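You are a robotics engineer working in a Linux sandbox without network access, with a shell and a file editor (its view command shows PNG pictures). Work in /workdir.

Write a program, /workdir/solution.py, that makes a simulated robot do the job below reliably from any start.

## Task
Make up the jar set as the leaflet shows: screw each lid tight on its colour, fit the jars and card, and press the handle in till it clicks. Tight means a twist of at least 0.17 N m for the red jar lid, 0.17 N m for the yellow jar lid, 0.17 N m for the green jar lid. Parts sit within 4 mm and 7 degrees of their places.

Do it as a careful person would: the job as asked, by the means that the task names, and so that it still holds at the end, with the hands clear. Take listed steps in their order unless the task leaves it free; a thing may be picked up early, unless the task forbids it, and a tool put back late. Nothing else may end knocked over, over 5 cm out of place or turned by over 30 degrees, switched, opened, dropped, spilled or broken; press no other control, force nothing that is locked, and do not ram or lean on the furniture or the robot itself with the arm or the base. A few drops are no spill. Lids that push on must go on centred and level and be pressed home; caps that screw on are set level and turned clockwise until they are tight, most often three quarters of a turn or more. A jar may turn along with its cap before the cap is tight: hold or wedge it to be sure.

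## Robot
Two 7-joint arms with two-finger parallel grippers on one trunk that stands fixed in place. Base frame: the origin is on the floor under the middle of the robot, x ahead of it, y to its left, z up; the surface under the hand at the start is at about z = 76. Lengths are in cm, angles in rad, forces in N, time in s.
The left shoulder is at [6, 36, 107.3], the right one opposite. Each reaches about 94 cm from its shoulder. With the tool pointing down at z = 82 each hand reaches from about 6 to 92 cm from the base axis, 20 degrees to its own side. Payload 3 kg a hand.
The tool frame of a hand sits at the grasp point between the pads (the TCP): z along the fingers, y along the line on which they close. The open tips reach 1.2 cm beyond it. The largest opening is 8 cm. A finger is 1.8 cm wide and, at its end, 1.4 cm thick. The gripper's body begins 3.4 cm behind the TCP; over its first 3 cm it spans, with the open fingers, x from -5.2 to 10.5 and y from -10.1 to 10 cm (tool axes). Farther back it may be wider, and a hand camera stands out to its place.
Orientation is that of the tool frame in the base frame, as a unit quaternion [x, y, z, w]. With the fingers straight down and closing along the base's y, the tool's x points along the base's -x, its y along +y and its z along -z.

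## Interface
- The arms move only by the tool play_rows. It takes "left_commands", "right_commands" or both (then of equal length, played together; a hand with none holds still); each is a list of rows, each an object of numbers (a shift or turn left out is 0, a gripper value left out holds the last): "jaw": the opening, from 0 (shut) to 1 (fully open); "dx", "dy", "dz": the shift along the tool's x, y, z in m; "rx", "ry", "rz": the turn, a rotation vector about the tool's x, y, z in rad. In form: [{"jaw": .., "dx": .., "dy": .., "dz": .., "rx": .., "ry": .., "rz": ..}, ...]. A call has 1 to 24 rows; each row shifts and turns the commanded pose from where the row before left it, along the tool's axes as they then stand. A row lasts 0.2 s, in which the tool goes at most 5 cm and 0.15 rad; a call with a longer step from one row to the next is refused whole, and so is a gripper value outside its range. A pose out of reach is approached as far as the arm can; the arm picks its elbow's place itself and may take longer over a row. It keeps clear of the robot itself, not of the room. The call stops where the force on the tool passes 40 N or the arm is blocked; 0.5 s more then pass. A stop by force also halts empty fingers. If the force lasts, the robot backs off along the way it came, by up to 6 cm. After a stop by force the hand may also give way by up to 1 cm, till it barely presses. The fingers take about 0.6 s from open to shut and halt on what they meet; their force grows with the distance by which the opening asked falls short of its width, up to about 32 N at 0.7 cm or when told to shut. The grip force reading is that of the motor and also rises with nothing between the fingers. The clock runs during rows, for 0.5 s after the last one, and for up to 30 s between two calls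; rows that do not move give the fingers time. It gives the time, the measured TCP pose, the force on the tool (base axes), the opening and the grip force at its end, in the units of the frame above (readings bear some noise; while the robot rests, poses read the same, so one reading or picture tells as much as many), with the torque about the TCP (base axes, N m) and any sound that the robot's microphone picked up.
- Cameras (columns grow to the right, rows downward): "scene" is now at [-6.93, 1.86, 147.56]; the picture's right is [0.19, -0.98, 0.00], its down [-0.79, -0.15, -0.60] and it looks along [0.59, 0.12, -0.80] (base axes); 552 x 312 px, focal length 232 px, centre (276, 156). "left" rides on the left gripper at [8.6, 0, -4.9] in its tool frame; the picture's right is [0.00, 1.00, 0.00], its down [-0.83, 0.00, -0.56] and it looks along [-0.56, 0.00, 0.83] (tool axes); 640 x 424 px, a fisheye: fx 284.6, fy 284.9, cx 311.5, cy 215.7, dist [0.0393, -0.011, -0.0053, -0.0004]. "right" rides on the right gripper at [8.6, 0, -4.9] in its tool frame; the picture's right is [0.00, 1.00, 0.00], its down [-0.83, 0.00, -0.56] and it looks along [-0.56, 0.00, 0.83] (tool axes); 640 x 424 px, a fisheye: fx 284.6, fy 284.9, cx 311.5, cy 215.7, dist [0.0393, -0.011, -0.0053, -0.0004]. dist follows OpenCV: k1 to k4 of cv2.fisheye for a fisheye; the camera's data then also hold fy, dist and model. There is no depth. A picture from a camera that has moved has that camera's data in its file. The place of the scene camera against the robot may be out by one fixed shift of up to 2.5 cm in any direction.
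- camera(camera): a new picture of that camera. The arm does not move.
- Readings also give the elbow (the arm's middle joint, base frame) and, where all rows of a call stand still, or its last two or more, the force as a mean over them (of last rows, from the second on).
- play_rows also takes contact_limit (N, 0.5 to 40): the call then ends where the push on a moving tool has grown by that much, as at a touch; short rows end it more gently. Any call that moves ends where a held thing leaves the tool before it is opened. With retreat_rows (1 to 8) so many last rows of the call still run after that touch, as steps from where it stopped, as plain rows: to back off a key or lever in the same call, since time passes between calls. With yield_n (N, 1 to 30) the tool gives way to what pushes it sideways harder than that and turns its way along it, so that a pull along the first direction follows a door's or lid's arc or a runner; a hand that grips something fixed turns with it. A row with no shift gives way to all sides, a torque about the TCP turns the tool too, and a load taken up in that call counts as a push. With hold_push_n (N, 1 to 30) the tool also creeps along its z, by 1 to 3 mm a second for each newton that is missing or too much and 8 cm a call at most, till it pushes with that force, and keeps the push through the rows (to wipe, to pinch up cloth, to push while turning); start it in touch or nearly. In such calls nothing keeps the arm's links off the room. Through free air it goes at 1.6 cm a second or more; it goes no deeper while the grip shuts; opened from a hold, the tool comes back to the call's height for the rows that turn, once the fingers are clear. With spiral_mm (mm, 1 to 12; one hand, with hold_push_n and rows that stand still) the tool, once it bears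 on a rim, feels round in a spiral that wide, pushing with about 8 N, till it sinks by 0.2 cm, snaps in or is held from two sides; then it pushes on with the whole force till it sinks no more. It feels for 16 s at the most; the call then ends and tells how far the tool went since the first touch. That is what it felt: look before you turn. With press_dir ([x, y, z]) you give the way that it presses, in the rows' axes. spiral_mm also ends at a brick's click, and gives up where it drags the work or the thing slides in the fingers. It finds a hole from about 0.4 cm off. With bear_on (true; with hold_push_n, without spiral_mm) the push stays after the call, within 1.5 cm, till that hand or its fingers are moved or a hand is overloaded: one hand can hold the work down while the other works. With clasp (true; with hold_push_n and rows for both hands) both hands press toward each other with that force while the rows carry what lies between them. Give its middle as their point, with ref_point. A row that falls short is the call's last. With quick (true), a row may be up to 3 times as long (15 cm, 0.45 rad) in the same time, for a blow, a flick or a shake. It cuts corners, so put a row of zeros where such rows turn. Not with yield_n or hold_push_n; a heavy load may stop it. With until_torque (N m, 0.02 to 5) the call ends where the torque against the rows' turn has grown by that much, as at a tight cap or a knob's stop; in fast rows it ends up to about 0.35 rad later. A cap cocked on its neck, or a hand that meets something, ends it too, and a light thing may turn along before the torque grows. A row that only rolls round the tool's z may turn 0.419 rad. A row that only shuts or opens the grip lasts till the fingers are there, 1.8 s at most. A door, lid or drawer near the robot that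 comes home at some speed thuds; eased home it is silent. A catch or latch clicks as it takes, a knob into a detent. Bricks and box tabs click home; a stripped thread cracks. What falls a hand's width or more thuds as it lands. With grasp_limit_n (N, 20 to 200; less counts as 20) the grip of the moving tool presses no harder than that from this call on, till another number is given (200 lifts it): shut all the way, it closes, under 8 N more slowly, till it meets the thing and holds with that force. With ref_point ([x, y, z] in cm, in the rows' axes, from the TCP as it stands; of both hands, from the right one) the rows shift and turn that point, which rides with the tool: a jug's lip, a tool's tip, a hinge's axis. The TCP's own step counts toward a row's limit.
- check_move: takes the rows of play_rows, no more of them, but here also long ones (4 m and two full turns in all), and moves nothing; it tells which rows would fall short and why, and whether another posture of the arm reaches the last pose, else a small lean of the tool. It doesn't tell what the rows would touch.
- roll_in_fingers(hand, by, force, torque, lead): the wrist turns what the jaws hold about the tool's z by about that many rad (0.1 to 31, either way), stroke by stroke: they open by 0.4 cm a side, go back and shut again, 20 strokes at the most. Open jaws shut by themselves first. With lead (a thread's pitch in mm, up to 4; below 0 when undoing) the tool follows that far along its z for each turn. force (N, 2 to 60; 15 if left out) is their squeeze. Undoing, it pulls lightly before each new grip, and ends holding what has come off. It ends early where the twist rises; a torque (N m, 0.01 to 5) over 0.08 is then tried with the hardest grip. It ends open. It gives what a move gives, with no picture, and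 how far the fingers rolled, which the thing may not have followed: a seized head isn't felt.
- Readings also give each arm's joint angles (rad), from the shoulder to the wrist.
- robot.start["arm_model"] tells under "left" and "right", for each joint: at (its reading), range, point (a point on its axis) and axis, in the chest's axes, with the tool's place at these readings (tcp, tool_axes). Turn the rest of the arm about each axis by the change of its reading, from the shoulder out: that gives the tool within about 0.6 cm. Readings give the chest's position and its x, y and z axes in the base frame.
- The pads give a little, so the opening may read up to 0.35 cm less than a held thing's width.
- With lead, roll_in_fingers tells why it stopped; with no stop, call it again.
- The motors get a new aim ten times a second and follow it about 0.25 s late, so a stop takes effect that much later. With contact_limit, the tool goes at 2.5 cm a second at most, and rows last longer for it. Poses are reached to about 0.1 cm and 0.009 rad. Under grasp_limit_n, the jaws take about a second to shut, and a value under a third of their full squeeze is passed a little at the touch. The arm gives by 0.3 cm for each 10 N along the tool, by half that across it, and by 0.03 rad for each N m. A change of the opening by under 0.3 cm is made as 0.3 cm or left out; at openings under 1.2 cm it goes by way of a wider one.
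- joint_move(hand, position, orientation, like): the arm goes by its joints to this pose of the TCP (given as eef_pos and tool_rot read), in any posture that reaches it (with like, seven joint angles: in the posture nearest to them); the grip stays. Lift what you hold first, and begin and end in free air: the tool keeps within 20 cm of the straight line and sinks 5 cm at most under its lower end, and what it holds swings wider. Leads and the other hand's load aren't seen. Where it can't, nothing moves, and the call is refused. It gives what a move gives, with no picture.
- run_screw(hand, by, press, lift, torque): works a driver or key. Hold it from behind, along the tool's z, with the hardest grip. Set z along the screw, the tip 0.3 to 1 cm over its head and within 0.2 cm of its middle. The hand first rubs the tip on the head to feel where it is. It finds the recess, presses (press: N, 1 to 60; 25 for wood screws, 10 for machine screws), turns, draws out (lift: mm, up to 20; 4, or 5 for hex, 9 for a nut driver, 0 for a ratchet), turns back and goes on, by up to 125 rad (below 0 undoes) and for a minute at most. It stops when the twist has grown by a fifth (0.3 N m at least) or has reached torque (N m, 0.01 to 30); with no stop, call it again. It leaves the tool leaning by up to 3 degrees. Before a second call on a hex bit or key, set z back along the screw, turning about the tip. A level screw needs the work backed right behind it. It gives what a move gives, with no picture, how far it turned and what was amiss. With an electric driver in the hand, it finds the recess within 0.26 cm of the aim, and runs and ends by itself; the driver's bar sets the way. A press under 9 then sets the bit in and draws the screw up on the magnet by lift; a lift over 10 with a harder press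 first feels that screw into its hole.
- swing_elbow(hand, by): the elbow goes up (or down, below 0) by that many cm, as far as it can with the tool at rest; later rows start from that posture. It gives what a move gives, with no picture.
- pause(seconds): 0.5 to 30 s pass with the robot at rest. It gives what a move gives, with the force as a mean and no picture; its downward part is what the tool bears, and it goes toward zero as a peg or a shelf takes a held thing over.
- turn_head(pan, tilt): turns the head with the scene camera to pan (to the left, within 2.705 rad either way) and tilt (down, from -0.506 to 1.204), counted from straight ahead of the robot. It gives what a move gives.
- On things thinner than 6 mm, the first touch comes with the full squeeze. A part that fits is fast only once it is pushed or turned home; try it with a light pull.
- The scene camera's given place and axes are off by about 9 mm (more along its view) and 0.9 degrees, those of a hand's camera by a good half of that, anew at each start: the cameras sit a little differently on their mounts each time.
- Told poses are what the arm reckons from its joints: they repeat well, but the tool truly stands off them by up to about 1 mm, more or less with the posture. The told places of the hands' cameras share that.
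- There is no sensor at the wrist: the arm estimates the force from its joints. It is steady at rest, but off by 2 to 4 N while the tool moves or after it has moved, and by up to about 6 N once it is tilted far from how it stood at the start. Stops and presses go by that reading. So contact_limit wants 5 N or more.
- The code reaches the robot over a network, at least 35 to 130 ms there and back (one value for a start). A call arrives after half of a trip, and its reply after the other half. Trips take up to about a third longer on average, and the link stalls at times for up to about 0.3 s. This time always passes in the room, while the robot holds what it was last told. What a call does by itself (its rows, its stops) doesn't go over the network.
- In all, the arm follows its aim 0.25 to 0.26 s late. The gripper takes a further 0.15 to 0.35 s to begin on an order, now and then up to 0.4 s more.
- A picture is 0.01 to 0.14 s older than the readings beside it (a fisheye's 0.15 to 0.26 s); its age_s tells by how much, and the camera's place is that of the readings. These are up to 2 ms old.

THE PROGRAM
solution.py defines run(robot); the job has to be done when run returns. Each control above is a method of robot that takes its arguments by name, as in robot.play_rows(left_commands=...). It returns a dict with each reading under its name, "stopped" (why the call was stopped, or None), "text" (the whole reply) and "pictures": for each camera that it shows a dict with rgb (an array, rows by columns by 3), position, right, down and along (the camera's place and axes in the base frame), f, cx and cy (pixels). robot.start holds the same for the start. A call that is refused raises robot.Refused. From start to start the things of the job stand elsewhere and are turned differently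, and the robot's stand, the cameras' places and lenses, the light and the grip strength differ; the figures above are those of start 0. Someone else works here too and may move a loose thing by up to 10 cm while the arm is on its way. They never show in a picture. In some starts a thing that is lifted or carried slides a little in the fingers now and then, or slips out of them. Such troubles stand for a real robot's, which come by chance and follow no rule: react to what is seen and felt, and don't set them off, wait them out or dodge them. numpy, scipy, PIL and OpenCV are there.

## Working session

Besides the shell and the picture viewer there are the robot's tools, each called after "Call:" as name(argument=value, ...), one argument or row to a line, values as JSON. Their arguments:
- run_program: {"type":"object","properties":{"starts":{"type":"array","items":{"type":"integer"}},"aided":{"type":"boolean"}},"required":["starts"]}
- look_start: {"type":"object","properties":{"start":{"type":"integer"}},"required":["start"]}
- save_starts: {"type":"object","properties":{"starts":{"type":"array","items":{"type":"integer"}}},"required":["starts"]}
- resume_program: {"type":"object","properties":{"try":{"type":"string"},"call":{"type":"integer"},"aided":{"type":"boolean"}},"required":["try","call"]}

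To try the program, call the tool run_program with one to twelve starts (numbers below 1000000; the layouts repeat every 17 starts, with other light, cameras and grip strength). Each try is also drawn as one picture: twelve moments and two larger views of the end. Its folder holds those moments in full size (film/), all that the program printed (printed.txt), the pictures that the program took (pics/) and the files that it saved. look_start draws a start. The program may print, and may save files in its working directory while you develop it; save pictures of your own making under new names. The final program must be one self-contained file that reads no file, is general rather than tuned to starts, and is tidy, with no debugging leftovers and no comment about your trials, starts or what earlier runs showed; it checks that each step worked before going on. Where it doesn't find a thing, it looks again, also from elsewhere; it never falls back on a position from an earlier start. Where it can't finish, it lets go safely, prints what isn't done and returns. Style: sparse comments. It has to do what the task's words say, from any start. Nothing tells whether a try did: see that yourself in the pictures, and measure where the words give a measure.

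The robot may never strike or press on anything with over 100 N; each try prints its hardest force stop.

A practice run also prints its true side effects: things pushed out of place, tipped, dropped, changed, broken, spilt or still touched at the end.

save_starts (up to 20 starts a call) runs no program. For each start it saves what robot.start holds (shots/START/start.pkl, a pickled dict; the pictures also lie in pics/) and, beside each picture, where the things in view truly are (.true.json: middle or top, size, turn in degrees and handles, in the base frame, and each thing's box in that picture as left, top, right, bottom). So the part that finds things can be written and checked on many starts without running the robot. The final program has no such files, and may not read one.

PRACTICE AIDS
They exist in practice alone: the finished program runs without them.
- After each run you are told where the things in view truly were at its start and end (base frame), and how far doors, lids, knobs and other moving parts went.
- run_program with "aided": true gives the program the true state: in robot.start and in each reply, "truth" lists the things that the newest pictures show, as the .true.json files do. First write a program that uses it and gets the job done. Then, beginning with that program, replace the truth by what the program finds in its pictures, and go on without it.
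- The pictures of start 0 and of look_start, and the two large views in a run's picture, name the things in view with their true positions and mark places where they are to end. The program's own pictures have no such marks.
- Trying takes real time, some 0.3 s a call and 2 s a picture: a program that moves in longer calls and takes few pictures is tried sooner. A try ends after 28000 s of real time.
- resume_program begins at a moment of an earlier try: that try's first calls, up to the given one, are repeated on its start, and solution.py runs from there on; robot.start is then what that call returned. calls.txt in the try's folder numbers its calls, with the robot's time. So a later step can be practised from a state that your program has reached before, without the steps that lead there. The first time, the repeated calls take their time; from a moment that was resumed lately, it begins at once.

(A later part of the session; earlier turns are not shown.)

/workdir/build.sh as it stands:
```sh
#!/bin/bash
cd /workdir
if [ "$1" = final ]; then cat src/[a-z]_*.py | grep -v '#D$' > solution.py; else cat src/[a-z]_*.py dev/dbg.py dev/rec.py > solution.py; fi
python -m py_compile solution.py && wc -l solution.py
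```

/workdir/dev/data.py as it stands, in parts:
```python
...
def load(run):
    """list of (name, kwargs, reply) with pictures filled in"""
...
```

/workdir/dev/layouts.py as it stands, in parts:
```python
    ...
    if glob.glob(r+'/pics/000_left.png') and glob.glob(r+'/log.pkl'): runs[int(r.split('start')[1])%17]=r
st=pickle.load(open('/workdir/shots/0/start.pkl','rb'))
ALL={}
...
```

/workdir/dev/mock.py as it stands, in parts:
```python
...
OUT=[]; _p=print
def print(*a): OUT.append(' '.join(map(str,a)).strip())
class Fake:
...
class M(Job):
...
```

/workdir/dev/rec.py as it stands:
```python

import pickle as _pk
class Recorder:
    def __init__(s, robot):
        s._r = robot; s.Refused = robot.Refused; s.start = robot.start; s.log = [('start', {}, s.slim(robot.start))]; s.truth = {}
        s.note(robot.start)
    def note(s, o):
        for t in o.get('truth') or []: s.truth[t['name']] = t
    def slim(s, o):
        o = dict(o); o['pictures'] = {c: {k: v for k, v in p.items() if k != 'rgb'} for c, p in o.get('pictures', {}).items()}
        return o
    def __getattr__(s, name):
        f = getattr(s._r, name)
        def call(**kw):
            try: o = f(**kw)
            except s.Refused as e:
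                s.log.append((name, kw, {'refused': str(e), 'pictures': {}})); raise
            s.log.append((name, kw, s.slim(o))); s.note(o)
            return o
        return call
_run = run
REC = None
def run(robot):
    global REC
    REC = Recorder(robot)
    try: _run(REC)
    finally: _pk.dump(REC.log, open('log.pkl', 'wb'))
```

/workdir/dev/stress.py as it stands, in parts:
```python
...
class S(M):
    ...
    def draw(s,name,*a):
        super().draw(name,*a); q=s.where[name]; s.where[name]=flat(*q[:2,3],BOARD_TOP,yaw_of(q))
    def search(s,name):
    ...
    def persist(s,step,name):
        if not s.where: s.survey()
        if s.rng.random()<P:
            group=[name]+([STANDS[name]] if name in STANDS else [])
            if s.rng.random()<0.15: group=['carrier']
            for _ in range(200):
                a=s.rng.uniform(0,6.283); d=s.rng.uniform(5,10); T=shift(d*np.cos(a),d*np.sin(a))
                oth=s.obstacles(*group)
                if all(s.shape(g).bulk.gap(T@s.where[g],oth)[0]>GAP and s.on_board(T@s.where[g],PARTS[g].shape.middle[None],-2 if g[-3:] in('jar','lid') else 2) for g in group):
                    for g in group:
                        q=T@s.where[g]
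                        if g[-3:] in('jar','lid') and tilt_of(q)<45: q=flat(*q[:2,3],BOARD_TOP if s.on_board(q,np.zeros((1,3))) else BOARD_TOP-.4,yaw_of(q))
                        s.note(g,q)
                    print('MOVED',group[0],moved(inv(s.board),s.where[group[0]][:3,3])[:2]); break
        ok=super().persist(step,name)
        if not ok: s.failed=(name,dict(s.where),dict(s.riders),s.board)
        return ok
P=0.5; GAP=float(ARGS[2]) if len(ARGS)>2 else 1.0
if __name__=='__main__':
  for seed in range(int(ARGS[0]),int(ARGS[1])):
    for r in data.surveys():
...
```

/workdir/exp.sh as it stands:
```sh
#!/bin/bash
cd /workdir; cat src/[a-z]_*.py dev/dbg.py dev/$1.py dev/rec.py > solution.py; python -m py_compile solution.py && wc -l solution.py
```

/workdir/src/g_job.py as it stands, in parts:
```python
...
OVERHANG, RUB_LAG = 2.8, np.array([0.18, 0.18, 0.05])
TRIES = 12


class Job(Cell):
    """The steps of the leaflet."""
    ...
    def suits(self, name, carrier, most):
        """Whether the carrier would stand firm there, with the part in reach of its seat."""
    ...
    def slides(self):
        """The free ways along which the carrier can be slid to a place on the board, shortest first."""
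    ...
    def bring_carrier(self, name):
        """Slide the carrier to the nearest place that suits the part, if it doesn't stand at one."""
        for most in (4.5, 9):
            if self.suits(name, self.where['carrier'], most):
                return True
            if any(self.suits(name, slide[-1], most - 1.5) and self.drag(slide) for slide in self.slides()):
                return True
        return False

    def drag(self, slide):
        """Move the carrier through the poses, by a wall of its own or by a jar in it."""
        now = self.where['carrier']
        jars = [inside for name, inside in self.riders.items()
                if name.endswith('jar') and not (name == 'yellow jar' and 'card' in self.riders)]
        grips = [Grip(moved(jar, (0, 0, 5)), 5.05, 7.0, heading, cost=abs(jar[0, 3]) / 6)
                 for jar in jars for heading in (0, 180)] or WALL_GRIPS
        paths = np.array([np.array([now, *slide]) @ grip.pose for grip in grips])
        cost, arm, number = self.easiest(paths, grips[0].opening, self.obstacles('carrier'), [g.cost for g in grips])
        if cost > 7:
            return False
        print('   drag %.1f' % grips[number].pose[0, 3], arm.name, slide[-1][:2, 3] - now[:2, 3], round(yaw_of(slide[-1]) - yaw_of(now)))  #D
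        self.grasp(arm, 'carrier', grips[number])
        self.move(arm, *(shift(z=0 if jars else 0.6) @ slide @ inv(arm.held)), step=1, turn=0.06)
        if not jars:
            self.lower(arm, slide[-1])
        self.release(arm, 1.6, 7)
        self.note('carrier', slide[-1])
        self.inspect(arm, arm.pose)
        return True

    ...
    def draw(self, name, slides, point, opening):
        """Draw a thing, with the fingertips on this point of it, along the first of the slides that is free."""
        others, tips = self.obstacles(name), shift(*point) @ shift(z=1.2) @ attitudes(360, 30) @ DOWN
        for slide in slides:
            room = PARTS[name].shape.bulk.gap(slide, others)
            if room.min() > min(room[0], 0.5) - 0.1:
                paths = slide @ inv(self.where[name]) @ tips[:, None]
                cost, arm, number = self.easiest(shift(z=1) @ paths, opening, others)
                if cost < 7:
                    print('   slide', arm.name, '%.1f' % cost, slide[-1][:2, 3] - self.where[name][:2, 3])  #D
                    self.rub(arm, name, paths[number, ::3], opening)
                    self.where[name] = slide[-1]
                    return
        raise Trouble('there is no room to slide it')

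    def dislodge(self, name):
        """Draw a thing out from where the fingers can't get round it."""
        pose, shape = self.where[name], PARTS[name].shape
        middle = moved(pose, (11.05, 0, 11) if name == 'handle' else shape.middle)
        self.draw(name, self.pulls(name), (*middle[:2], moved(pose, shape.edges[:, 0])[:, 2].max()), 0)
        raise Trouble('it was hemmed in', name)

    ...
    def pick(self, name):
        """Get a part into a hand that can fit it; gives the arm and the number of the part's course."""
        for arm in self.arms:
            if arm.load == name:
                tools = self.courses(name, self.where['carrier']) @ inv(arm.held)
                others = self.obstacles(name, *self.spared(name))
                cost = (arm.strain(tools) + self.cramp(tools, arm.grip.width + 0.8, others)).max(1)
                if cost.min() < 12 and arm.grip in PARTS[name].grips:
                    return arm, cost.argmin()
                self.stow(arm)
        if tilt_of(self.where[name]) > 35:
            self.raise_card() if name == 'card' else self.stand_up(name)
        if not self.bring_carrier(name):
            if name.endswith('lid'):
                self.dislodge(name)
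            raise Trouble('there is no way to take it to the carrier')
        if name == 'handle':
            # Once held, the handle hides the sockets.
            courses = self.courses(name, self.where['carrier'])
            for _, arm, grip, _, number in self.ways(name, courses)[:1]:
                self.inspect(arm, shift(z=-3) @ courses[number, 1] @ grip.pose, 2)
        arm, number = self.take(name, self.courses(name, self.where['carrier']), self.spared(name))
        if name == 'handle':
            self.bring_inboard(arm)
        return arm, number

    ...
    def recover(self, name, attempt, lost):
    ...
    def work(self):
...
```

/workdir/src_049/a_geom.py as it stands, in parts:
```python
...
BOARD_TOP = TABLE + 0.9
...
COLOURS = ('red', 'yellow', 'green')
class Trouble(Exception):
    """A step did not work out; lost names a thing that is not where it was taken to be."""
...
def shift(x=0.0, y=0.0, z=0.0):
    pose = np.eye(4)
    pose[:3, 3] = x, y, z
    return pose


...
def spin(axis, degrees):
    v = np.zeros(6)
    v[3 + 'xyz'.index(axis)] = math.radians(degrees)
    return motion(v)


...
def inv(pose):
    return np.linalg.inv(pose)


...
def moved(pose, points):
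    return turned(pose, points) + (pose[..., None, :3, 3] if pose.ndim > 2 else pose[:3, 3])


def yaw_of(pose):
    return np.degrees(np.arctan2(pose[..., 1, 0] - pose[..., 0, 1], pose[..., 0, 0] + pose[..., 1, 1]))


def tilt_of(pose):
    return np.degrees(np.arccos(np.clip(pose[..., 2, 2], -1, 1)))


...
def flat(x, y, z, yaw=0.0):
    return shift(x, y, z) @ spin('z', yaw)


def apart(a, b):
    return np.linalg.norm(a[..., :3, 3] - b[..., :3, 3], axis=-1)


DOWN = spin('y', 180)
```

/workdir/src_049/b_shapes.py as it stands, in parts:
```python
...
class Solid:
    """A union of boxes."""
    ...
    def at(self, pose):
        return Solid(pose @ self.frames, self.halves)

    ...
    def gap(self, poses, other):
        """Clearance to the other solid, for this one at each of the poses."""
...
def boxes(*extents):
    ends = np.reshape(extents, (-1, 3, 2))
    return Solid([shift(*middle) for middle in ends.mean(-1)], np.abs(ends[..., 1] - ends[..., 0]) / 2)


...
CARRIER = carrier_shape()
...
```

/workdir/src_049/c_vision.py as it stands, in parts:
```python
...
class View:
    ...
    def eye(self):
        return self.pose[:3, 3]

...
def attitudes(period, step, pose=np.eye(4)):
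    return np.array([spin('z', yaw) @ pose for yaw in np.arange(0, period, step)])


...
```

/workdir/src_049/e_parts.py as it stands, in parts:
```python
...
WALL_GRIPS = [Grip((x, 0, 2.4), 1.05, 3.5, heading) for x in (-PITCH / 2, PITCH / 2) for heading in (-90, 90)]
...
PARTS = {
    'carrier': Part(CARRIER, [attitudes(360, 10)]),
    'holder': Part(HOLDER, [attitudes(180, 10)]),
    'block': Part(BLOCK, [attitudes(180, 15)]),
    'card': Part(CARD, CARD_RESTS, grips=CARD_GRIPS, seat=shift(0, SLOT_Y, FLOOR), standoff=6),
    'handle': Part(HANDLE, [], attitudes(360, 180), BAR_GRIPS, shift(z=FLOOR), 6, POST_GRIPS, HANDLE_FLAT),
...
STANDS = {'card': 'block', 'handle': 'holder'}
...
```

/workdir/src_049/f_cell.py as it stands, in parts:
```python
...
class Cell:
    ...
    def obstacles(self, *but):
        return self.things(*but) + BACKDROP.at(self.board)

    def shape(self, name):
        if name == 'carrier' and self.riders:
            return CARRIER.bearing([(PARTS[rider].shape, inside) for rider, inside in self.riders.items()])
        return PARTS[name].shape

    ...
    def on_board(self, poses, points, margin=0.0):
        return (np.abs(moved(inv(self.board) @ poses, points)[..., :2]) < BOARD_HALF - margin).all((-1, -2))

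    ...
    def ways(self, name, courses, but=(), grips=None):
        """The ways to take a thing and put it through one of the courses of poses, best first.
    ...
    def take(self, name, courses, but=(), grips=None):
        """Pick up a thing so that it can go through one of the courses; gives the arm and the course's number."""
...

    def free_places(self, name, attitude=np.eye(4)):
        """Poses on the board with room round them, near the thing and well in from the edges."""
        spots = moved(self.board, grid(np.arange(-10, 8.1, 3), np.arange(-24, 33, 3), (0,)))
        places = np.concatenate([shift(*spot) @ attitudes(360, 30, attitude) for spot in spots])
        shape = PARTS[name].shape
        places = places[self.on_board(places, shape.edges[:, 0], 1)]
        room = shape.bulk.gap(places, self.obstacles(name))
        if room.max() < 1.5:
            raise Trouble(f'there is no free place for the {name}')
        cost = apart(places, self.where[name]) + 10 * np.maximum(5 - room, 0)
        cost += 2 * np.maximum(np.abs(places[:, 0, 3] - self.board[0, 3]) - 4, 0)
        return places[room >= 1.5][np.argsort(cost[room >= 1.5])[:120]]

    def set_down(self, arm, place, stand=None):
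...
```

```bash
cd /workdir && cat > dev/randlay.py <<'E'
import sys; ARGS2=sys.argv[1:]; sys.argv=[sys.argv[0],'0','0','1.5']
exec(open('/workdir/dev/stress.py').read().split("if __name__=='__main__':\n  for seed")[0])
st=pickle.load(open('/workdir/shots/0/start.pkl','rb'))
P=float(ARGS2[2]) if len(ARGS2)>2 else 0
def layout(rng):
    board=flat(rng.choice([50,55,60,65,70]),rng.uniform(3,17),BOARD_TOP)
    w={'holder':board@flat(1,-32.5,0),'block':board@flat(9.5,-21,0,-90)}
    w['card']=w['block']@shift(z=.5); w['handle']=w['holder']@shift(z=.5)
    def put(name,draw):
        for _ in range(3000):
            x,y,a=draw(); p=board@flat(x,y,0 if abs(x)<14.5 else -.4,a)
            if name=='carrier' and moved(inv(board)@p,CARRIER.edges[:,0])[:,0].max()>17.5: continue
            if all(PARTS[name].shape.bulk.gap(p,PARTS[k].shape.bulk.at(q))[0]>(2.2 if k=='carrier' else 1.4) for k,q in w.items()):
                w[name]=p; return
        raise RuntimeError
    U=rng.uniform
    put('carrier',lambda:(4,0,-90) if rng.random()<.15 else (U(-15.5,6),U(-8,12),U(0,360) if rng.random()<.6 else 90*rng.integers(4)))
    for c in COLOURS: put(c+' jar',lambda:(U(-16,12),U(-8,37),U(0,360)))
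    for c in COLOURS: put(c+' lid',lambda:(U(-16,6),U(-25,12),0))
    return board,w
class R(S):
    def survey(s): s.board,w=s.L; s.where=dict(w)
def one(seed):
    rng=np.random.default_rng(seed); f=Fake(st); j=R(f); j.L=layout(rng); j.rng=rng; j.failed=None
    def expect(T):
        for nm,p in j.where.items():
            q=moved(inv(p),T[:3,3])
            if 'lid' in nm and np.linalg.norm(q-(0,0,1.6))<.7: return 4.95
        for nm,p in j.where.items():
            for g in (WALL_GRIPS if nm=='carrier' else [*PARTS[nm].grips,*PARTS[nm].righting]):
                if apart(p@g.pose,T)<.5 and not (nm=='carrier' and j.riders): return g.width
        return 0
    f.expect=expect; OUT.clear(); t0=time.time()
    try: j.work()
    except Exception as e: OUT.append('EXC '+repr(e))
    bad=[o for o in OUT if ':' in o or 'EXC' in o]
    _p(seed,'%.0fs'%(time.time()-t0),'drags',sum(o.startswith('drag') for o in OUT),'OK' if not bad else ' | '.join([o for o in OUT if 'MOVED' in o][-1:]+sorted(set(bad),key=bad.index)),flush=True)
    if j.failed: pickle.dump(j.failed,open(f'/workdir/tmp/fail_{seed}_0.pkl','wb'))
    return j
if __name__=='__main__':
    for seed in (range(int(ARGS2[0]),int(ARGS2[1])) if ',' not in ARGS2[0] else map(int,ARGS2[0].strip(',').split(','))): one(seed)
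E
rm -f tmp/fail_*; (timeout 560 python dev/randlay.py 1000 1100 > tmp/st0.txt 2>&1 &  timeout 560 python dev/randlay.py 1100 1200 > tmp/st1.txt 2>&1; wait); cat tmp/st0.txt tmp/st1.txt | grep -v 'OK$' | sed 's/Not done: \([a-z ]*\),.*/ND \1/' | cut -c1-160; cat tmp/st0.txt tmp/st1.txt | grep -c 'OK$'
```

```text
1001 2s drags 1 red lid: it was hemmed in
1002 5s drags 0 yellow lid: it was hemmed in
1004 2s drags 0 red lid: it was hemmed in
1011 2s drags 0 red jar: there is no way to take it to the carrier | ND red jar
1013 5s drags 0 yellow lid: it was hemmed in
1015 2s drags 1 red lid: it was hemmed in | ND red lid
1021 2s drags 0 red jar: there is no way to take it to the carrier | ND red jar
1022 5s drags 1 green lid: it was hemmed in
1024 4s drags 0 green lid: it was hemmed in
1026 2s drags 0 red jar: there is no way to take it to the carrier | ND red jar
1030 4s drags 0 yellow lid: it was hemmed in
1033 2s drags 0 yellow lid: it was hemmed in
1036 5s drags 1 green lid: it was hemmed in
1037 8s drags 0 green lid: there is no room to slide it | ND green lid
1043 4s drags 0 yellow lid: it was hemmed in
1045 5s drags 1 red lid: it was hemmed in
1046 6s drags 0 yellow lid: it was hemmed in | green lid: it was hemmed in
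1050 2s drags 0 red jar: there is no way to take it to the carrier | ND red jar
1055 3s drags 0 yellow lid: there is no room to slide it | ND yellow lid
1056 5s drags 0 yellow lid: it was hemmed in
1061 5s drags 2 red lid: it was hemmed in
1062 6s drags 4 red lid: it was hemmed in
1070 3s drags 0 red lid: it was hemmed in
1074 7s drags 1 yellow lid: it was hemmed in
1076 5s drags 1 red lid: it was hemmed in
1081 5s drags 1 green lid: it was hemmed in
1087 2s drags 0 red jar: there is no way to take it to the carrier | ND red jar
1089 3s drags 1 yellow lid: it was hemmed in
1092 8s drags 1 yellow lid: it was hemmed in | green lid: it was hemmed in
1097 1s drags 0 red jar: there is no way to take it to the carrier | ND red jar
1099 4s drags 0 yellow lid: it was hemmed in
1100 2s drags 0 red jar: there is no way to take it to the carrier | ND red jar
1103 2s drags 0 red jar: there is no way to take it to the carrier | ND red jar
1104 9s drags 1 red lid: it was hemmed in | green lid: it was hemmed in
1108 4s drags 1 red lid: it was hemmed in
1110 2s drags 0 red jar: there is no way to take it to the carrier | ND red jar
1115 4s drags 1 red lid: it was hemmed in
1127 4s drags 0 yellow lid: it was hemmed in
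1131 2s drags 0 red jar: there is no way to take it to the carrier | ND red jar
1132 2s drags 2 yellow lid: it was hemmed in
1136 7s drags 1 red lid: it was hemmed in | green lid: it was hemmed in
1150 3s drags 0 green lid: it was hemmed in
1154 4s drags 0 yellow lid: it was hemmed in
1159 4s drags 0 green lid: it was hemmed in
1162 10s drags 3 green lid: it was hemmed in
1164 4s drags 1 yellow lid: it was hemmed in
1167 2s drags 0 red jar: there is no way to take it to the carrier | ND red jar
1171 7s drags 1 red lid: it was hemmed in
1179 4s drags 0 yellow lid: it was hemmed in
1184 2s drags 1 yellow lid: it was hemmed in
1185 5s drags 0 yellow lid: it was hemmed in
1189 4s drags 0 green lid: it was hemmed in
1192 2s drags 0 red lid: it was hemmed in
1193 5s drags 2 green lid: it was hemmed in
1195 5s drags 0 red lid: it was hemmed in | yellow lid: it was hemmed in
1196 3s drags 0 red lid: it was hemmed in
1197 11s drags 0 red lid: there is no room to slide it | ND red lid
1198 3s drags 0 yellow lid: it was hemmed in
1199 5s drags 0 red lid: it was hemmed in | green lid: it was hemmed in
141
```

```bash
cd /workdir && cat > dev/why.py <<'E'
import sys; SEEDS=sys.argv[1]; sys.argv=[sys.argv[0],'0','0']
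exec(open('/workdir/dev/randlay.py').read().split("if __name__=='__main__':\n    for seed")[0])
_b=Job.bring_carrier
def bc(j,name):
    ok=_b(j,name)
    if not ok and not getattr(j,'told',0):
        j.told=1; where=j.where; B=inv(j.board); me=PARTS[name].shape.bulk
        if 'jar' in name: name2='carrier'; me=CARRIER.bulk
        else: name2=name
        gaps={k:me.gap(where[name2],PARTS[k].shape.bulk.at(p))[0] for k,p in where.items() if k!=name2 and k not in j.riders}
        near=sorted(gaps,key=gaps.get)[:3]
        _p(name,'bx %.0f'%j.board[0,3],'at',(B@where[name])[:3,3],'C',(B@where['carrier'])[:2,3],'%.0f'%yaw_of(where['carrier']),[(k,round(float(gaps[k]),1)) for k in near],
           'own',len(j.ways(name,where[name]@PARTS[name].turns[:,None])),'slides',sum(1 for _ in j.slides()),end=' ')
    return ok
R.bring_carrier=bc
for seed in SEEDS.split(','): one(int(seed))
E
python dev/why.py 1001,1002,1004,1013,1015,1022,1024,1030,1033,1036,1037,1043,1045,1055,1056,1061,1062,1197,1011,1021,1026,1050,1087,1097,1100,1103,1110,1131,1167 | cut -c1-175
```

```text
red lid bx 70 at [-14.6 -17.6  -0.4] C [ 2.9 -6.5] -133 [('yellow lid', 2.2), ('carrier', 4.4), ('holder', 9.9)] own 0 slides 14 1001 2s drags 1 red lid: it was hemmed in
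yellow lid bx 65 at [ -1.9 -23.6   0. ] C [-7.1 -1.3] 67 [('green lid', 1.8), ('holder', 3.9), ('handle', 5.5)] own 0 slides 322 1002 5s drags 0 yellow lid: it was hemmed in
red lid bx 65 at [-15.1  -6.8  -0.4] C [4. 0.] -90 [('green lid', 9.9), ('carrier', 11.5), ('yellow lid', 12.5)] own 0 slides 66 1004 2s drags 0 red lid: it was hemmed in
yellow lid bx 50 at [-15.1 -17.1  -0.4] C [-5.9  6.2] -171 [('green lid', 2.5), ('holder', 10.4), ('handle', 12.0)] own 0 slides 291 1013 4s drags 0 yellow lid: it was hemmed 
red lid bx 60 at [-9.2  4.4  0. ] C [ -7.5 -15.4] 102 [('green lid', 2.3), ('carrier', 4.7), ('yellow lid', 8.0)] own 650 slides 1 1015 2s drags 1 red lid: it was hemmed in | 
green lid bx 70 at [-14.5 -22.4  -0.4] C [-1.6  2.3] 0 [('holder', 5.1), ('handle', 6.7), ('carrier', 17.0)] own 0 slides 375 1022 5s drags 1 green lid: it was hemmed in
green lid bx 60 at [-15.1   5.6  -0.4] C [3.5 4.5] -41 [('carrier', 4.7), ('block', 20.1), ('card', 22.0)] own 0 slides 244 1024 4s drags 0 green lid: it was hemmed in
yellow lid bx 55 at [-15.  -24.7  -0.4] C [-3.1 11.8] 0 [('holder', 2.8), ('handle', 4.4), ('green lid', 11.6)] own 0 slides 311 1030 4s drags 0 yellow lid: it was hemmed in
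yellow lid bx 60 at [-14.6 -12.4  -0.4] C [-2.   3.1] -90 [('carrier', 6.8), ('green lid', 12.2), ('holder', 15.1)] own 0 slides 133 1033 3s drags 0 yellow lid: it was hemmed 
green lid bx 55 at [-15.3 -21.6  -0.4] C [-2.6  1.4] 40 [('holder', 5.9), ('handle', 7.5), ('carrier', 10.1)] own 0 slides 394 1036 6s drags 1 green lid: it was hemmed in
green lid bx 55 at [-15.   -2.9  -0.4] C [-5.7  3.6] 90 [('carrier', 3.4), ('block', 20.0), ('card', 21.9)] own 0 slides 195 1037 9s drags 0 green lid: there is no room to sli
yellow lid bx 65 at [-15.  -12.2  -0.4] C [-7.4  6.7] -61 [('green lid', 9.0), ('carrier', 9.1), ('holder', 15.3)] own 0 slides 236 1043 4s drags 0 yellow lid: it was hemmed i
red lid bx 65 at [-15.3   5.5  -0.4] C [-3.5  7.1] 126 [('carrier', 3.7), ('yellow lid', 15.0), ('green lid', 20.3)] own 0 slides 132 1045 5s drags 1 red lid: it was hemmed in
yellow lid bx 60 at [-15.3 -14.8  -0.4] C [-6.9 -8. ] 93 [('carrier', 2.8), ('holder', 12.7), ('green lid', 14.2)] own 0 slides 19 1055 3s drags 0 yellow lid: there is no room
yellow lid bx 65 at [-15.5 -22.7  -0.4] C [-2.9  6.9] -90 [('holder', 4.8), ('green lid', 5.7), ('handle', 6.4)] own 0 slides 272 1056 4s drags 0 yellow lid: it was hemmed in
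red lid bx 70 at [-14.6 -16.4  -0.4] C [-4.1 -4.3] 121 [('yellow lid', 3.3), ('carrier', 8.4), ('holder', 11.1)] own 0 slides 43 1061 4s drags 2 red lid: it was hemmed in
red lid bx 70 at [-15.2 -15.5  -0.4] C [-1.9 10.1] -2 [('yellow lid', 10.7), ('holder', 12.0), ('handle', 13.6)] own 0 slides 232 1062 5s drags 4 red lid: it was hemmed in
red lid bx 50 at [-14.5 -23.7  -0.4] C [-2.2 10.1] 7 [('yellow lid', 2.4), ('green lid', 3.4), ('holder', 3.8)] own 0 slides 336 1197 11s drags 0 red lid: there is no room to 
red jar bx 55 at [11.5 36.4  0. ] C [-13.7  -5.9] 151 [('green lid', 2.7), ('yellow jar', 5.3), ('red lid', 5.7)] own 4 slides 0 1011 2s drags 0 red jar: there is no way to ta
red jar bx 50 at [ 3.7 17.9  0. ] C [-13.1  -4.5] 90 [('green lid', 2.5), ('red lid', 5.7), ('yellow lid', 7.5)] own 342 slides 0 1021 2s drags 0 red jar: there is no way to t
red jar bx 65 at [-11.2  23.2   0. ] C [-14.7   3.4] 156 [('yellow lid', 3.9), ('green lid', 4.5), ('yellow jar', 9.1)] own 230 slides 0 1026 2s drags 0 red jar: there is no w
red jar bx 55 at [9.4 7.5 0. ] C [-13.7  -2.1] 90 [('yellow lid', 2.9), ('red lid', 4.6), ('green lid', 8.9)] own 309 slides 0 1050 2s drags 0 red jar: there is no way to take
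red jar bx 60 at [-4.4 10.8  0. ] C [-14.5   2.7] 90 [('red jar', 2.3), ('red lid', 2.4), ('yellow lid', 10.2)] own 426 slides 0 1087 2s drags 0 red jar: there is no way to ta
red jar bx 50 at [-3.7 21.   0. ] C [-13.8  12. ] 90 [('red lid', 2.3), ('red jar', 3.2), ('green jar', 6.7)] own 348 slides 0 1097 2s drags 0 red jar: there is no way to take
red jar bx 60 at [-2.  23.3  0. ] C [-15.4  -3.8] 106 [('yellow lid', 3.5), ('yellow jar', 4.9), ('green lid', 8.1)] own 244 slides 0 1100 2s drags 0 red jar: there is no way 
red jar bx 60 at [ 7.  28.1  0. ] C [-11.7   8.9] 24 [('green jar', 2.3), ('yellow jar', 7.8), ('red lid', 7.9)] own 21 slides 0 1103 2s drags 0 red jar: there is no way to ta
red jar bx 65 at [ 5.3 -5.5  0. ] C [-15.4   7.1] 90 [('green lid', 2.8), ('yellow lid', 3.2), ('yellow jar', 11.3)] own 389 slides 0 1110 2s drags 0 red jar: there is no way 
red jar bx 55 at [ 5.2 14.7  0. ] C [-14.4   2.2] -58 [('red lid', 3.2), ('yellow lid', 6.5), ('yellow jar', 9.1)] own 328 slides 0 1131 2s drags 0 red jar: there is no way to
red jar bx 60 at [10.2  1.4  0. ] C [-10.3   1.2] 180 [('green lid', 2.5), ('green jar', 2.8), ('yellow lid', 3.4)] own 261 slides 0 1167 2s drags 0 red jar: there is no way t
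```

```bash
cd /workdir && python - <<'E'
p='src/g_job.py'; s=open(p).read()
s=s.replace("""        if not self.bring_carrier(name):
            if name.endswith('lid'):
                self.dislodge(name)
            raise Trouble('there is no way to take it to the carrier')
""","""        self.bring_carrier(name)
""")
s=s.replace("""            if self.suits(name, self.where['carrier'], most):
                return True
            if any(self.suits(name, slide[-1], most - 1.5) and self.drag(slide) for slide in self.slides()):
                return True
        return False
""","""            if self.suits(name, self.where['carrier'], most):
                return
            if any(self.suits(name, slide[-1], most - 1.5) and self.drag(slide) for slide in self.slides()):
                return
        if name.endswith('lid') and not self.ways(name, self.where[name] @ PARTS[name].turns[:, None]):
            self.dislodge(name)
        self.make_room()

    def make_room(self):
        \"\"\"Move a loose jar or lid out of the carrier's way, the nearest first.\"\"\"
        carrier = self.where['carrier']
        gaps = {name: PARTS[name].shape.bulk.gap(pose, CARRIER.bulk.at(carrier))[0] for name, pose in self.where.items()
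                if name.endswith(('jar', 'lid')) and name not in self.riders and tilt_of(pose) < 35}
        for name in sorted(gaps, key=gaps.get):
            places = self.free_places(name, avoid=ELBOW_ROOM.at(carrier))
            if gaps[name] < 9 and self.ways(name, places[:, None]):
                arm, number = self.take(name, places[:, None])
                self.set_down(arm, places[number])
                raise Trouble(f'the {name} was in the way')
        raise Trouble('there is no way to take it to the carrier')
""")
s=s.replace("TRIES = 12\n","ELBOW_ROOM = boxes((-19, 19, -13, 12, 0, 3))\nTRIES = 12\n")
s=s.replace("""        others, tips = self.obstacles(name), shift(*point) @ shift(z=1.2) @ attitudes(360, 30) @ DOWN
        for slide in slides:
            room = PARTS[name].shape.bulk.gap(slide, others)
            if room.min() > min(room[0], 0.5) - 0.1:
""","""        others = self.obstacles(name)
        for lean, slide in itertools.product((0, 25, -25), slides):
            room = PARTS[name].shape.bulk.gap(slide, others)
            if room.min() > min(room[0], 0.5) - 0.1:
                tips = shift(*point) @ attitudes(360, 30) @ DOWN @ spin('y', lean) @ shift(z=-1.2)
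""")
s=s.replace("print('   slide', arm.name,","print('   slide', lean, arm.name,")
open(p,'w').write(s)
p='src/f_cell.py'; s=open(p).read()
s=s.replace("def free_places(self, name, attitude=np.eye(4)):","def free_places(self, name, attitude=np.eye(4), avoid=Solid()):")
s=s.replace("room = shape.bulk.gap(places, self.obstacles(name))\n        if room.max()","room = shape.bulk.gap(places, self.obstacles(name) + avoid)\n        if room.max()")
open(p,'w').write(s)

p='dev/stress.py'; s=open(p).read()
s=s.replace("TRIES=3\n","""TRIES=7
def lay(board,x,y,a):
    over=-14.5-x
    if over<0: return board@flat(x,y,0,a)
    t=math.atan2(.9,2.5+over)
    return board@shift(-14.5,y,0)@spin('y',-math.degrees(t))@shift(-over)@spin('z',a)
""")
s=s.replace("q=flat(*q[:2,3],BOARD_TOP if s.on_board(q,np.zeros((1,3))) else BOARD_TOP-.4,yaw_of(q))","q=lay(s.board,*(inv(s.board)@q)[:2,3],yaw_of(q))")
s=s.replace("s.where[name]=flat(*q[:2,3],BOARD_TOP,yaw_of(q))","s.where[name]=lay(s.board,*(inv(s.board)@q)[:2,3],yaw_of(q))")
s=s.replace("if s.rng.random()<P:","if s.rng.random()<P and name not in STANDS:").replace("if s.rng.random()<0.15: group=['carrier']","")
open(p,'w').write(s)
p='dev/randlay.py'; s=open(p).read()
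s=s.replace("p=board@flat(x,y,0 if abs(x)<14.5 else -.4,a)","p=lay(board,x,y,a) if name!='carrier' else board@flat(x,y,0,a)")
open(p,'w').write(s)
E
rm -f tmp/fail_*; (timeout 570 python dev/randlay.py 1000 1100 > tmp/st0.txt 2>&1 &  timeout 570 python dev/randlay.py 1100 1200 0.3 > tmp/st1.txt 2>&1; wait); cat tmp/st0.txt tmp/st1.txt | grep -v 'OK$' | sed 's/Not done: \([a-z ]*\),.*/ND \1/' | cut -c1-200; cat tmp/st0.txt tmp/st1.txt | grep -c 'OK$'
```

```text
1002 5s drags 0 yellow lid: it was hemmed in
1011 1s drags 1 red jar: the green lid was in the way
1015 2s drags 3 red lid: the yellow lid was in the way
1021 2s drags 1 red jar: the green lid was in the way | red jar: the red lid was in the way
1026 2s drags 2 red jar: the yellow lid was in the way
1050 1s drags 1 red jar: the yellow lid was in the way
1087 2s drags 1 red jar: the red jar was in the way | red jar: the red lid was in the way
1092 5s drags 1 green lid: it was hemmed in
1097 4s drags 1 red jar: the red jar was in the way | red jar: the green jar was in the way | red jar: the yellow jar was in the way | red jar: the red lid was in the way
1100 2s drags 1 MOVED green lid [  3.  -20.1] | red jar: the yellow lid was in the way | red jar: the yellow jar was in the way
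1103 2s drags 1 MOVED red jar [ 7.5 36. ] | red jar: the green jar was in the way
1110 4s drags 2 MOVED red lid [  0.8 -16.1] | red jar: the green lid was in the way
1115 4s drags 1 red lid: it was hemmed in
1131 1s drags 1 MOVED green jar [ 3.  31.7] | red jar: the red lid was in the way
1167 2s drags 1 MOVED green lid [ 0.1 26.4] | red jar: the green lid was in the way | red jar: the green jar was in the way
1192 2s drags 0 MOVED green lid [  5.9 -10. ] | red lid: it was hemmed in
1193 3s drags 2 MOVED red jar [-5. 20.] | red jar: the red jar was in the way
1197 26s drags 0 red lid: there is no room to slide it | ND red lid
182
```

```bash
cd /workdir && python - <<'E'
p='src/g_job.py'; s=open(p).read()
a=s.index("        if name.endswith('lid') and not self.ways(name, self.where[name] @"); b=s.index("    def drag(self, slide):")
s=s[:a]+'''        hemmed = not self.ways(name, self.where[name] @ PARTS[name].turns[:, None])
        self.make_room(name if hemmed else 'carrier')
        if hemmed and name.endswith('lid'):
            self.dislodge(name)
        raise Trouble('there is no way to take it to the carrier')

    def make_room(self, middle):
        """Move the nearest loose jar or lid away from a thing, if there is one that crowds it."""
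        bulk = PARTS[middle].shape.bulk.at(self.where[middle])
        gaps = {name: PARTS[name].shape.bulk.gap(pose, bulk)[0] for name, pose in self.where.items()
                if name.endswith(('jar', 'lid')) and name not in (middle, *self.riders) and tilt_of(pose) < 35}
        for name in sorted((name for name in gaps if gaps[name] < ELBOW_ROOM), key=gaps.get):
            places = self.free_places(name, avoid=Solid(bulk.frames, bulk.halves + ELBOW_ROOM))
            if self.ways(name, places[:, None]):
                arm, number = self.take(name, places[:, None])
                self.set_down(arm, places[number])
                raise Trouble(f'the {name} was in the way')

'''+s[b:]
s=s.replace("ELBOW_ROOM = boxes((-19, 19, -13, 12, 0, 3))\n","ELBOW_ROOM = 7.5\n")
open(p,'w').write(s)
E
rm -f tmp/fail_*; (timeout 570 python dev/randlay.py 1002,1011,1015,1021,1026,1050,1087,1092,1097,1115,1197,1100,1103,1110,1131,1167 0 > tmp/st2.txt 2>&1; timeout 500 python dev/randlay.py 1200 1330 > tmp/st0.txt 2>&1 ) &  (cd /workdir; timeout 570 python dev/randlay.py 1400 1530 0.3 > tmp/st1.txt 2>&1); wait; cd /workdir; cat tmp/st2.txt tmp/st0.txt tmp/st1.txt | grep -v 'OK$' | sed 's/Not done: \([a-z ]*\),.*/ND \1/; s/ was in the way//g; s/MOVED[^|]*|//' | cut -c1-170; cat tmp/st0.txt tmp/st1.txt | grep -c 'OK$'
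```

```text
1002 4s drags 0 yellow lid: the green lid
1011 1s drags 1 red jar: the green lid
1015 2s drags 3 red lid: the yellow lid
1021 2s drags 1 red jar: the green lid | red jar: the red lid
1026 2s drags 2 red jar: the yellow lid
1050 1s drags 1 red jar: the yellow lid
1087 2s drags 1 red jar: the red jar | red jar: the red lid
1092 4s drags 1 green lid: it was hemmed in
1097 2s drags 1 red jar: the red jar
1115 3s drags 1 red lid: it was hemmed in
1197 4s drags 0 red lid: the yellow lid
1100 4s drags 0 red jar: the yellow lid | red jar: the yellow jar | red jar: there is no way to take it to the carrier | ND red jar
1103 2s drags 1 red jar: the green jar
1110 3s drags 2 red jar: the green lid
1131 1s drags 1 red jar: the red lid
1167 2s drags 2 red jar: the green lid | red jar: the green jar
1203 2s drags 1 red jar: the yellow jar
1204 4s drags 0 green lid: it was hemmed in
1217 2s drags 0 red lid: it was hemmed in
1219 2s drags 2 red jar: the yellow jar
1230 2s drags 2 red jar: the red jar
1237 6s drags 2 red jar: the green lid | red jar: the green jar | red jar: the yellow jar | red jar: the yellow lid
1268 2s drags 2 red jar: the red jar
1275 1s drags 1 red jar: the green lid
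1280 4s drags 0 yellow lid: the green lid
1287 2s drags 1 red jar: the green lid | red jar: the yellow lid | red jar: the red lid
1322 27s drags 1 red jar: the red jar | red jar: the yellow lid | red jar: the green jar | green lid: there is no room to slide it | ND green lid
1323 4s drags 1 red lid: the green lid
1325 6s drags 1 green lid: it was hemmed in
1329 2s drags 1 red jar: the red jar
1407 2s drags 2 red jar: the yellow jar
1408 1s drags 2  red jar: the red lid
1409 5s drags 2  green lid: it was hemmed in
1424 2s drags 1  red jar: the green lid | red jar: the yellow jar
1431 2s drags 1  red jar: the yellow jar
1445 1s drags 1 red jar: the yellow lid
1453 5s drags 1  green lid: it was hemmed in
1475 1s drags 1  red jar: the yellow lid
1476 8s drags 1  red lid: the yellow lid | red lid: it was hemmed in
1479 1s drags 1  red lid: it was hemmed in
1497 4s drags 1 green lid: it was hemmed in
1501 4s drags 2  yellow lid: the green lid | yellow lid: it was hemmed in
1506 5s drags 1  red lid: the green lid | red lid: it was hemmed in
1509 2s drags 1  red jar: the red jar
1525 3s drags 3 red jar: the red jar | red jar: the yellow lid
231
```

```bash
cd /workdir && cat > dev/failinfo2.py <<'E'
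import sys; sys.argv, ARGS = sys.argv[:1], sys.argv[1:]
exec(open('/workdir/dev/mock.py').read().split("if __name__")[0])
for tag in ARGS:
    name,where,riders,board=pickle.load(open(f'/workdir/tmp/fail_{tag}_0.pkl','rb'))
    st=pickle.load(open(f'/workdir/shots/0/start.pkl','rb')); j=M(Fake(st)); j.where,j.riders,j.board=where,riders,board
    B=inv(board); _p(tag,name,board[:2,3],'yaw',round(yaw_of(where['carrier'])))
    for k,p in where.items():
        if k not in riders and k not in('card','handle','block','holder'): _p('  ',k,(B@p)[:3,3],round(tilt_of(p)),'%.1f'%PARTS[k].shape.bulk.gap(p,CARRIER.bulk.at(where['carrier']))[0])
    _p('  own',len(j.ways(name,where[name]@PARTS[name].turns[:,None])),'slides',sum(1 for _ in j.slides()))
E
python dev/failinfo2.py 1100 1322
```

```text
1100 red jar [60.   6.1] yaw 106
   carrier [-15.4  -3.8   0. ] 0 -3.0
   red jar [-2.  23.3  0. ] 0 16.6
   yellow jar [2. 3. 0.] 0 9.9
   green jar [ 8.1 10.   0. ] 0 18.6
   red lid [  5.2 -10.8   0. ] 0 11.5
   yellow lid [-10.  30.   0.] 0 18.6
   green lid [ -0.7 -23.9   0. ] 0 8.1
  own 244 slides 0
1322 green lid [55.  14.2] yaw 105
   carrier [-5.  -7.9  0. ] 0 -3.0
   green lid [  2.3 -24.6   0. ] 0 2.8
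  own 0 slides 320
```

```bash
cd /workdir && python - <<'E'
p='src/g_job.py'; s=open(p).read()
a=s.index("        hemmed = not self.ways("); b=s.index("    def drag(self, slide):")
s=s[:a]+'''        if self.ways(name, self.where[name] @ PARTS[name].turns[:, None]):
            self.make_room('carrier', 10)
        else:
            self.make_room(name, 5)
            if name.endswith('lid'):
                self.dislodge(name)
        raise Trouble('there is no way to take it to the carrier')

    def make_room(self, middle, room):
        """Move the nearest loose jar or lid away from a thing, if there is one within that room round it."""
        bulk = PARTS[middle].shape.bulk.at(self.where[middle])
        gaps = {name: PARTS[name].shape.bulk.gap(pose, bulk)[0] for name, pose in self.where.items()
                if name.endswith(('jar', 'lid')) and name not in (middle, *self.riders) and tilt_of(pose) < 35}
        for name in sorted((name for name in gaps if gaps[name] < room), key=gaps.get):
            places = self.free_places(name, avoid=Solid(bulk.frames, bulk.halves + room))
            if self.ways(name, places[:, None]):
                arm, number = self.take(name, places[:, None])
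                self.set_down(arm, places[number])
                raise Trouble(f'the {name} was in the way')

'''+s[b:]
s=s.replace("ELBOW_ROOM = 7.5\n","")
open(p,'w').write(s)
E
timeout 300 python dev/randlay.py 1002,1011,1015,1021,1026,1050,1087,1097,1197,1100,1103,1110,1131,1167,1237,1287,1322,1424,1525 0 | sed 's/Not done: \([a-z ]*\),.*/ND \1/; s/ was in the way//g' | cut -c1-150
cat > dev/ex14.py <<'E'

def run(robot):
    job = Job(robot)
    job.survey()
    for k in range(3):
        try:
            job.make_room('carrier', 12)
            print('nothing to move')
        except Trouble as t:
            print('ROOM', t); job.recover('red jar', 0, t.lost)
    product = itertools.product
    for lean, name in ((25, 'green lid'), (-25, 'green lid'), (25, 'red lid'), (-25, 'yellow lid')):
        def fake(*a):
            return product((lean,), a[1]) if isinstance(a[0], tuple) and a[0] == (0, 25, -25) else product(*a)
        itertools.product = fake
        before = job.where[name][:3, 3].copy()
        try:
            job.dislodge(name)
        except Trouble as t:
            want = job.where[name][:3, 3].copy()
            job.recover(name, 0, t.lost)
            print('DRAW', lean, name, t, 'wanted', want - before, 'got', job.where[name][:3, 3] - before, 'tilt %.0f' % tilt_of(job.where[name]))
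        itertools.product = product
    job.work()
E
./exp.sh ex14
```

```text
1002 4s drags 0 yellow lid: the green lid
1011 1s drags 1 red jar: the green lid
1015 2s drags 3 red lid: the yellow lid
1021 3s drags 2 red jar: the green lid | red jar: the red lid
1026 2s drags 2 red jar: the yellow lid
1050 1s drags 1 red jar: the yellow lid
1087 2s drags 1 red jar: the red jar | red jar: the red lid
1097 2s drags 1 red jar: the red jar
1197 4s drags 0 red lid: the yellow lid
1100 2s drags 1 red jar: the yellow lid | red jar: the yellow jar
1103 2s drags 1 red jar: the green jar
1110 4s drags 2 red jar: the green lid
1131 1s drags 1 red jar: the red lid
1167 3s drags 2 red jar: the green lid | red jar: the green jar
1237 7s drags 2 red jar: the green lid | red jar: the green jar | red jar: the yellow jar
1287 2s drags 1 red jar: the green lid | red jar: the yellow lid
1322 28s drags 1 red jar: the red jar | red jar: the yellow lid | red jar: the green jar | green lid: there is no room to slide it | ND green lid
1424 2s drags 1 red jar: the green lid | red jar: the yellow jar
1525 3s drags 1 red jar: the red jar | red jar: the yellow lid
1967 solution.py
```

Call:
run_program(
  starts=[14,16],
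  aided=true,
)

```text
start 14: the program ran to its end; ended at 1041 s after 642 calls; force stops 0; side effects: none; picture: runs/051_start14/film.png
truly, at the start (base frame, cm): wooden jar carrier middle [45.7, 18.9, 78.4], turned 89.0 degrees; red sweet jar middle [63.9, 32.6, 80.5], turned 160.0 degrees; yellow sweet jar middle [66.6, 22.4, 80.5], turned 116.0 degrees; green sweet jar middle [67.8, 48.8, 80.5], turned -69.0 degrees; whale card middle [70.0, -5.0, 79.7], turned -90.0 degrees; red jar lid middle [59.6, 11.7, 77.7], turned 18.0 degrees; yellow jar lid middle [56.5, 4.2, 77.7], turned -80.0 degrees; green jar lid middle [53.0, -6.0, 77.7], turned -118.0 degrees; carrying handle middle [61.5, -16.5, 83.8], turned 0.0 degrees; handle holder middle [61.5, -16.5, 77.9], turned 0.0 degrees; gift with a red bow middle [86.0, 45.7, 85.9], turned -89.0 degrees; beige work board middle [60.5, 16.0, 76.4], turned -90.0 degrees; slotted block middle [70.0, -5.0, 77.7], turned -90.0 degrees; leaflet middle [88.0, 12.4, 89.3], turned -91.0 degrees; maroon gift middle [86.1, 45.9, 79.2], turned -91.0 degrees
truly, at the end (base frame, cm): wooden jar carrier middle [55.1, 30.7, 78.4], turned 88.0 degrees; red sweet jar middle [53.8, 24.1, 81.3], turned 176.0 degrees; yellow sweet jar middle [54.1, 30.7, 81.3], turned 86.0 degrees; green sweet jar middle [54.4, 37.3, 81.3], turned 176.0 degrees; whale card middle [58.7, 30.6, 80.0], turned 88.0 degrees; red jar lid middle [53.8, 24.1, 84.5], turned -69.0 degrees; yellow jar lid middle [54.1, 30.7, 84.5], turned -109.0 degrees; green jar lid middle [54.4, 37.3, 84.5], turned -172.0 degrees; carrying handle middle [54.1, 30.7, 84.1], turned 88.0 degrees
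truly, parts that move: upper blank right front tab turns from 90 (shut) to 0 (open) degrees: -0 at the start, -0 to -0 on the way, -0 at the end
[47] ROOM the yellow lid was in the way
[67] ROOM the red jar was in the way
[71] nothing to move
[94] DRAW 25 green lid it was hemmed in wanted [-4.5  0.   0. ] got [-4.18  0.1   0.  ] tilt 0
[119] DRAW -25 green lid it was hemmed in wanted [0.  4.5 0. ] got [ 0.02  3.95 -0.  ] tilt 0
[143] DRAW 25 red lid it was hemmed in wanted [-3.9  -2.25  0.  ] got [-3.15 -2.15  0.  ] tilt 0
[168] DRAW -25 yellow lid it was hemmed in wanted [-2.25 -3.9   0.  ] got [-2.08 -3.69  0.  ] tilt 0
[214] yellow jar: it slipped from the fingers
[642] The set is made up.

start 16: the program ran to its end; ended at 952 s after 639 calls; force stops 0; side effects: none; picture: runs/051_start16/film.png
truly, at the start (base frame, cm): wooden jar carrier middle [66.9, 8.0, 78.4], turned -175.0 degrees; red sweet jar middle [55.2, 46.0, 80.5], turned -81.0 degrees; yellow sweet jar middle [74.1, 45.6, 80.5], turned 55.0 degrees; green sweet jar middle [66.6, 49.1, 80.5], turned -180.0 degrees; whale card middle [75.2, -8.7, 79.7], turned -90.0 degrees; red jar lid middle [49.4, 2.4, 77.3], turned 71.0 degrees; yellow jar lid middle [58.6, 18.1, 77.7], turned -123.0 degrees; green jar lid middle [54.1, -5.6, 77.7], turned -64.0 degrees; carrying handle middle [66.7, -20.2, 83.8], turned 0.0 degrees; handle holder middle [66.7, -20.2, 77.9], turned 0.0 degrees; slotted block middle [75.2, -8.7, 77.7], turned -90.0 degrees; leaflet middle [91.7, 4.6, 89.3], turned -91.0 degrees; beige work board middle [65.7, 12.3, 76.4], turned -90.0 degrees; gift with a red bow middle [91.0, 40.7, 85.9], turned -89.0 degrees
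truly, at the end (base frame, cm): wooden jar carrier middle [63.5, 8.0, 78.4], turned -160.0 degrees; red sweet jar middle [70.1, 9.3, 81.3], turned -163.0 degrees; yellow sweet jar middle [63.8, 7.1, 81.3], turned 115.0 degrees; green sweet jar middle [57.6, 4.9, 81.3], turned -162.0 degrees; whale card middle [62.3, 11.2, 80.0], turned -160.0 degrees; red jar lid middle [70.1, 9.3, 84.5], turned 23.0 degrees; yellow jar lid middle [63.8, 7.1, 84.5], turned -175.0 degrees; green jar lid middle [57.6, 4.9, 84.5], turned -112.0 degrees; carrying handle middle [63.8, 7.1, 84.1], turned 19.0 degrees
truly, parts that move: upper blank right front tab turns from 90 (shut) to 0 (open) degrees: -0 at the start, -0 to -0 on the way, -0 at the end; lower blank right front tab turns from 90 (shut) to 0 (open) degrees: -0 at the start, -0 to -0 on the way, -0 at the end; tape roll turns from 0 (shut) to 360 (open) degrees: -0 at the start, -0 to -0 on the way, -0 at the end; upper blank front wall turns from 90 (shut) to 0 (open) degrees: 0 at the start, 0 to 0 on the way, 0 at the end
[47] ROOM the red lid was in the way
[67] ROOM the yellow lid was in the way
[87] ROOM the green lid was in the way
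[112] DRAW 25 green lid it was hemmed in wanted [-3.9  -2.25  0.  ] got [-3.41 -2.03  0.  ] tilt 0
[132] DRAW -25 green lid it was hemmed in wanted [-4.5  0.   0. ] got [-3.73 -0.14  0.  ] tilt 0
[153] DRAW 25 red lid it was hemmed in wanted [-3.9  -2.25  0.  ] got [-3.43 -2.19  0.  ] tilt 0
[173] DRAW -25 yellow lid it was hemmed in wanted [-3.9  -2.25  0.  ] got [-3.25 -2.08  0.  ] tilt 0
[201] yellow jar: the yellow jar is not where it was seen
[639] The set is made up.
```

```bash
cd /workdir && rm -rf src_052; cp -r src src_052; ./build.sh
```

```text
1943 solution.py
```

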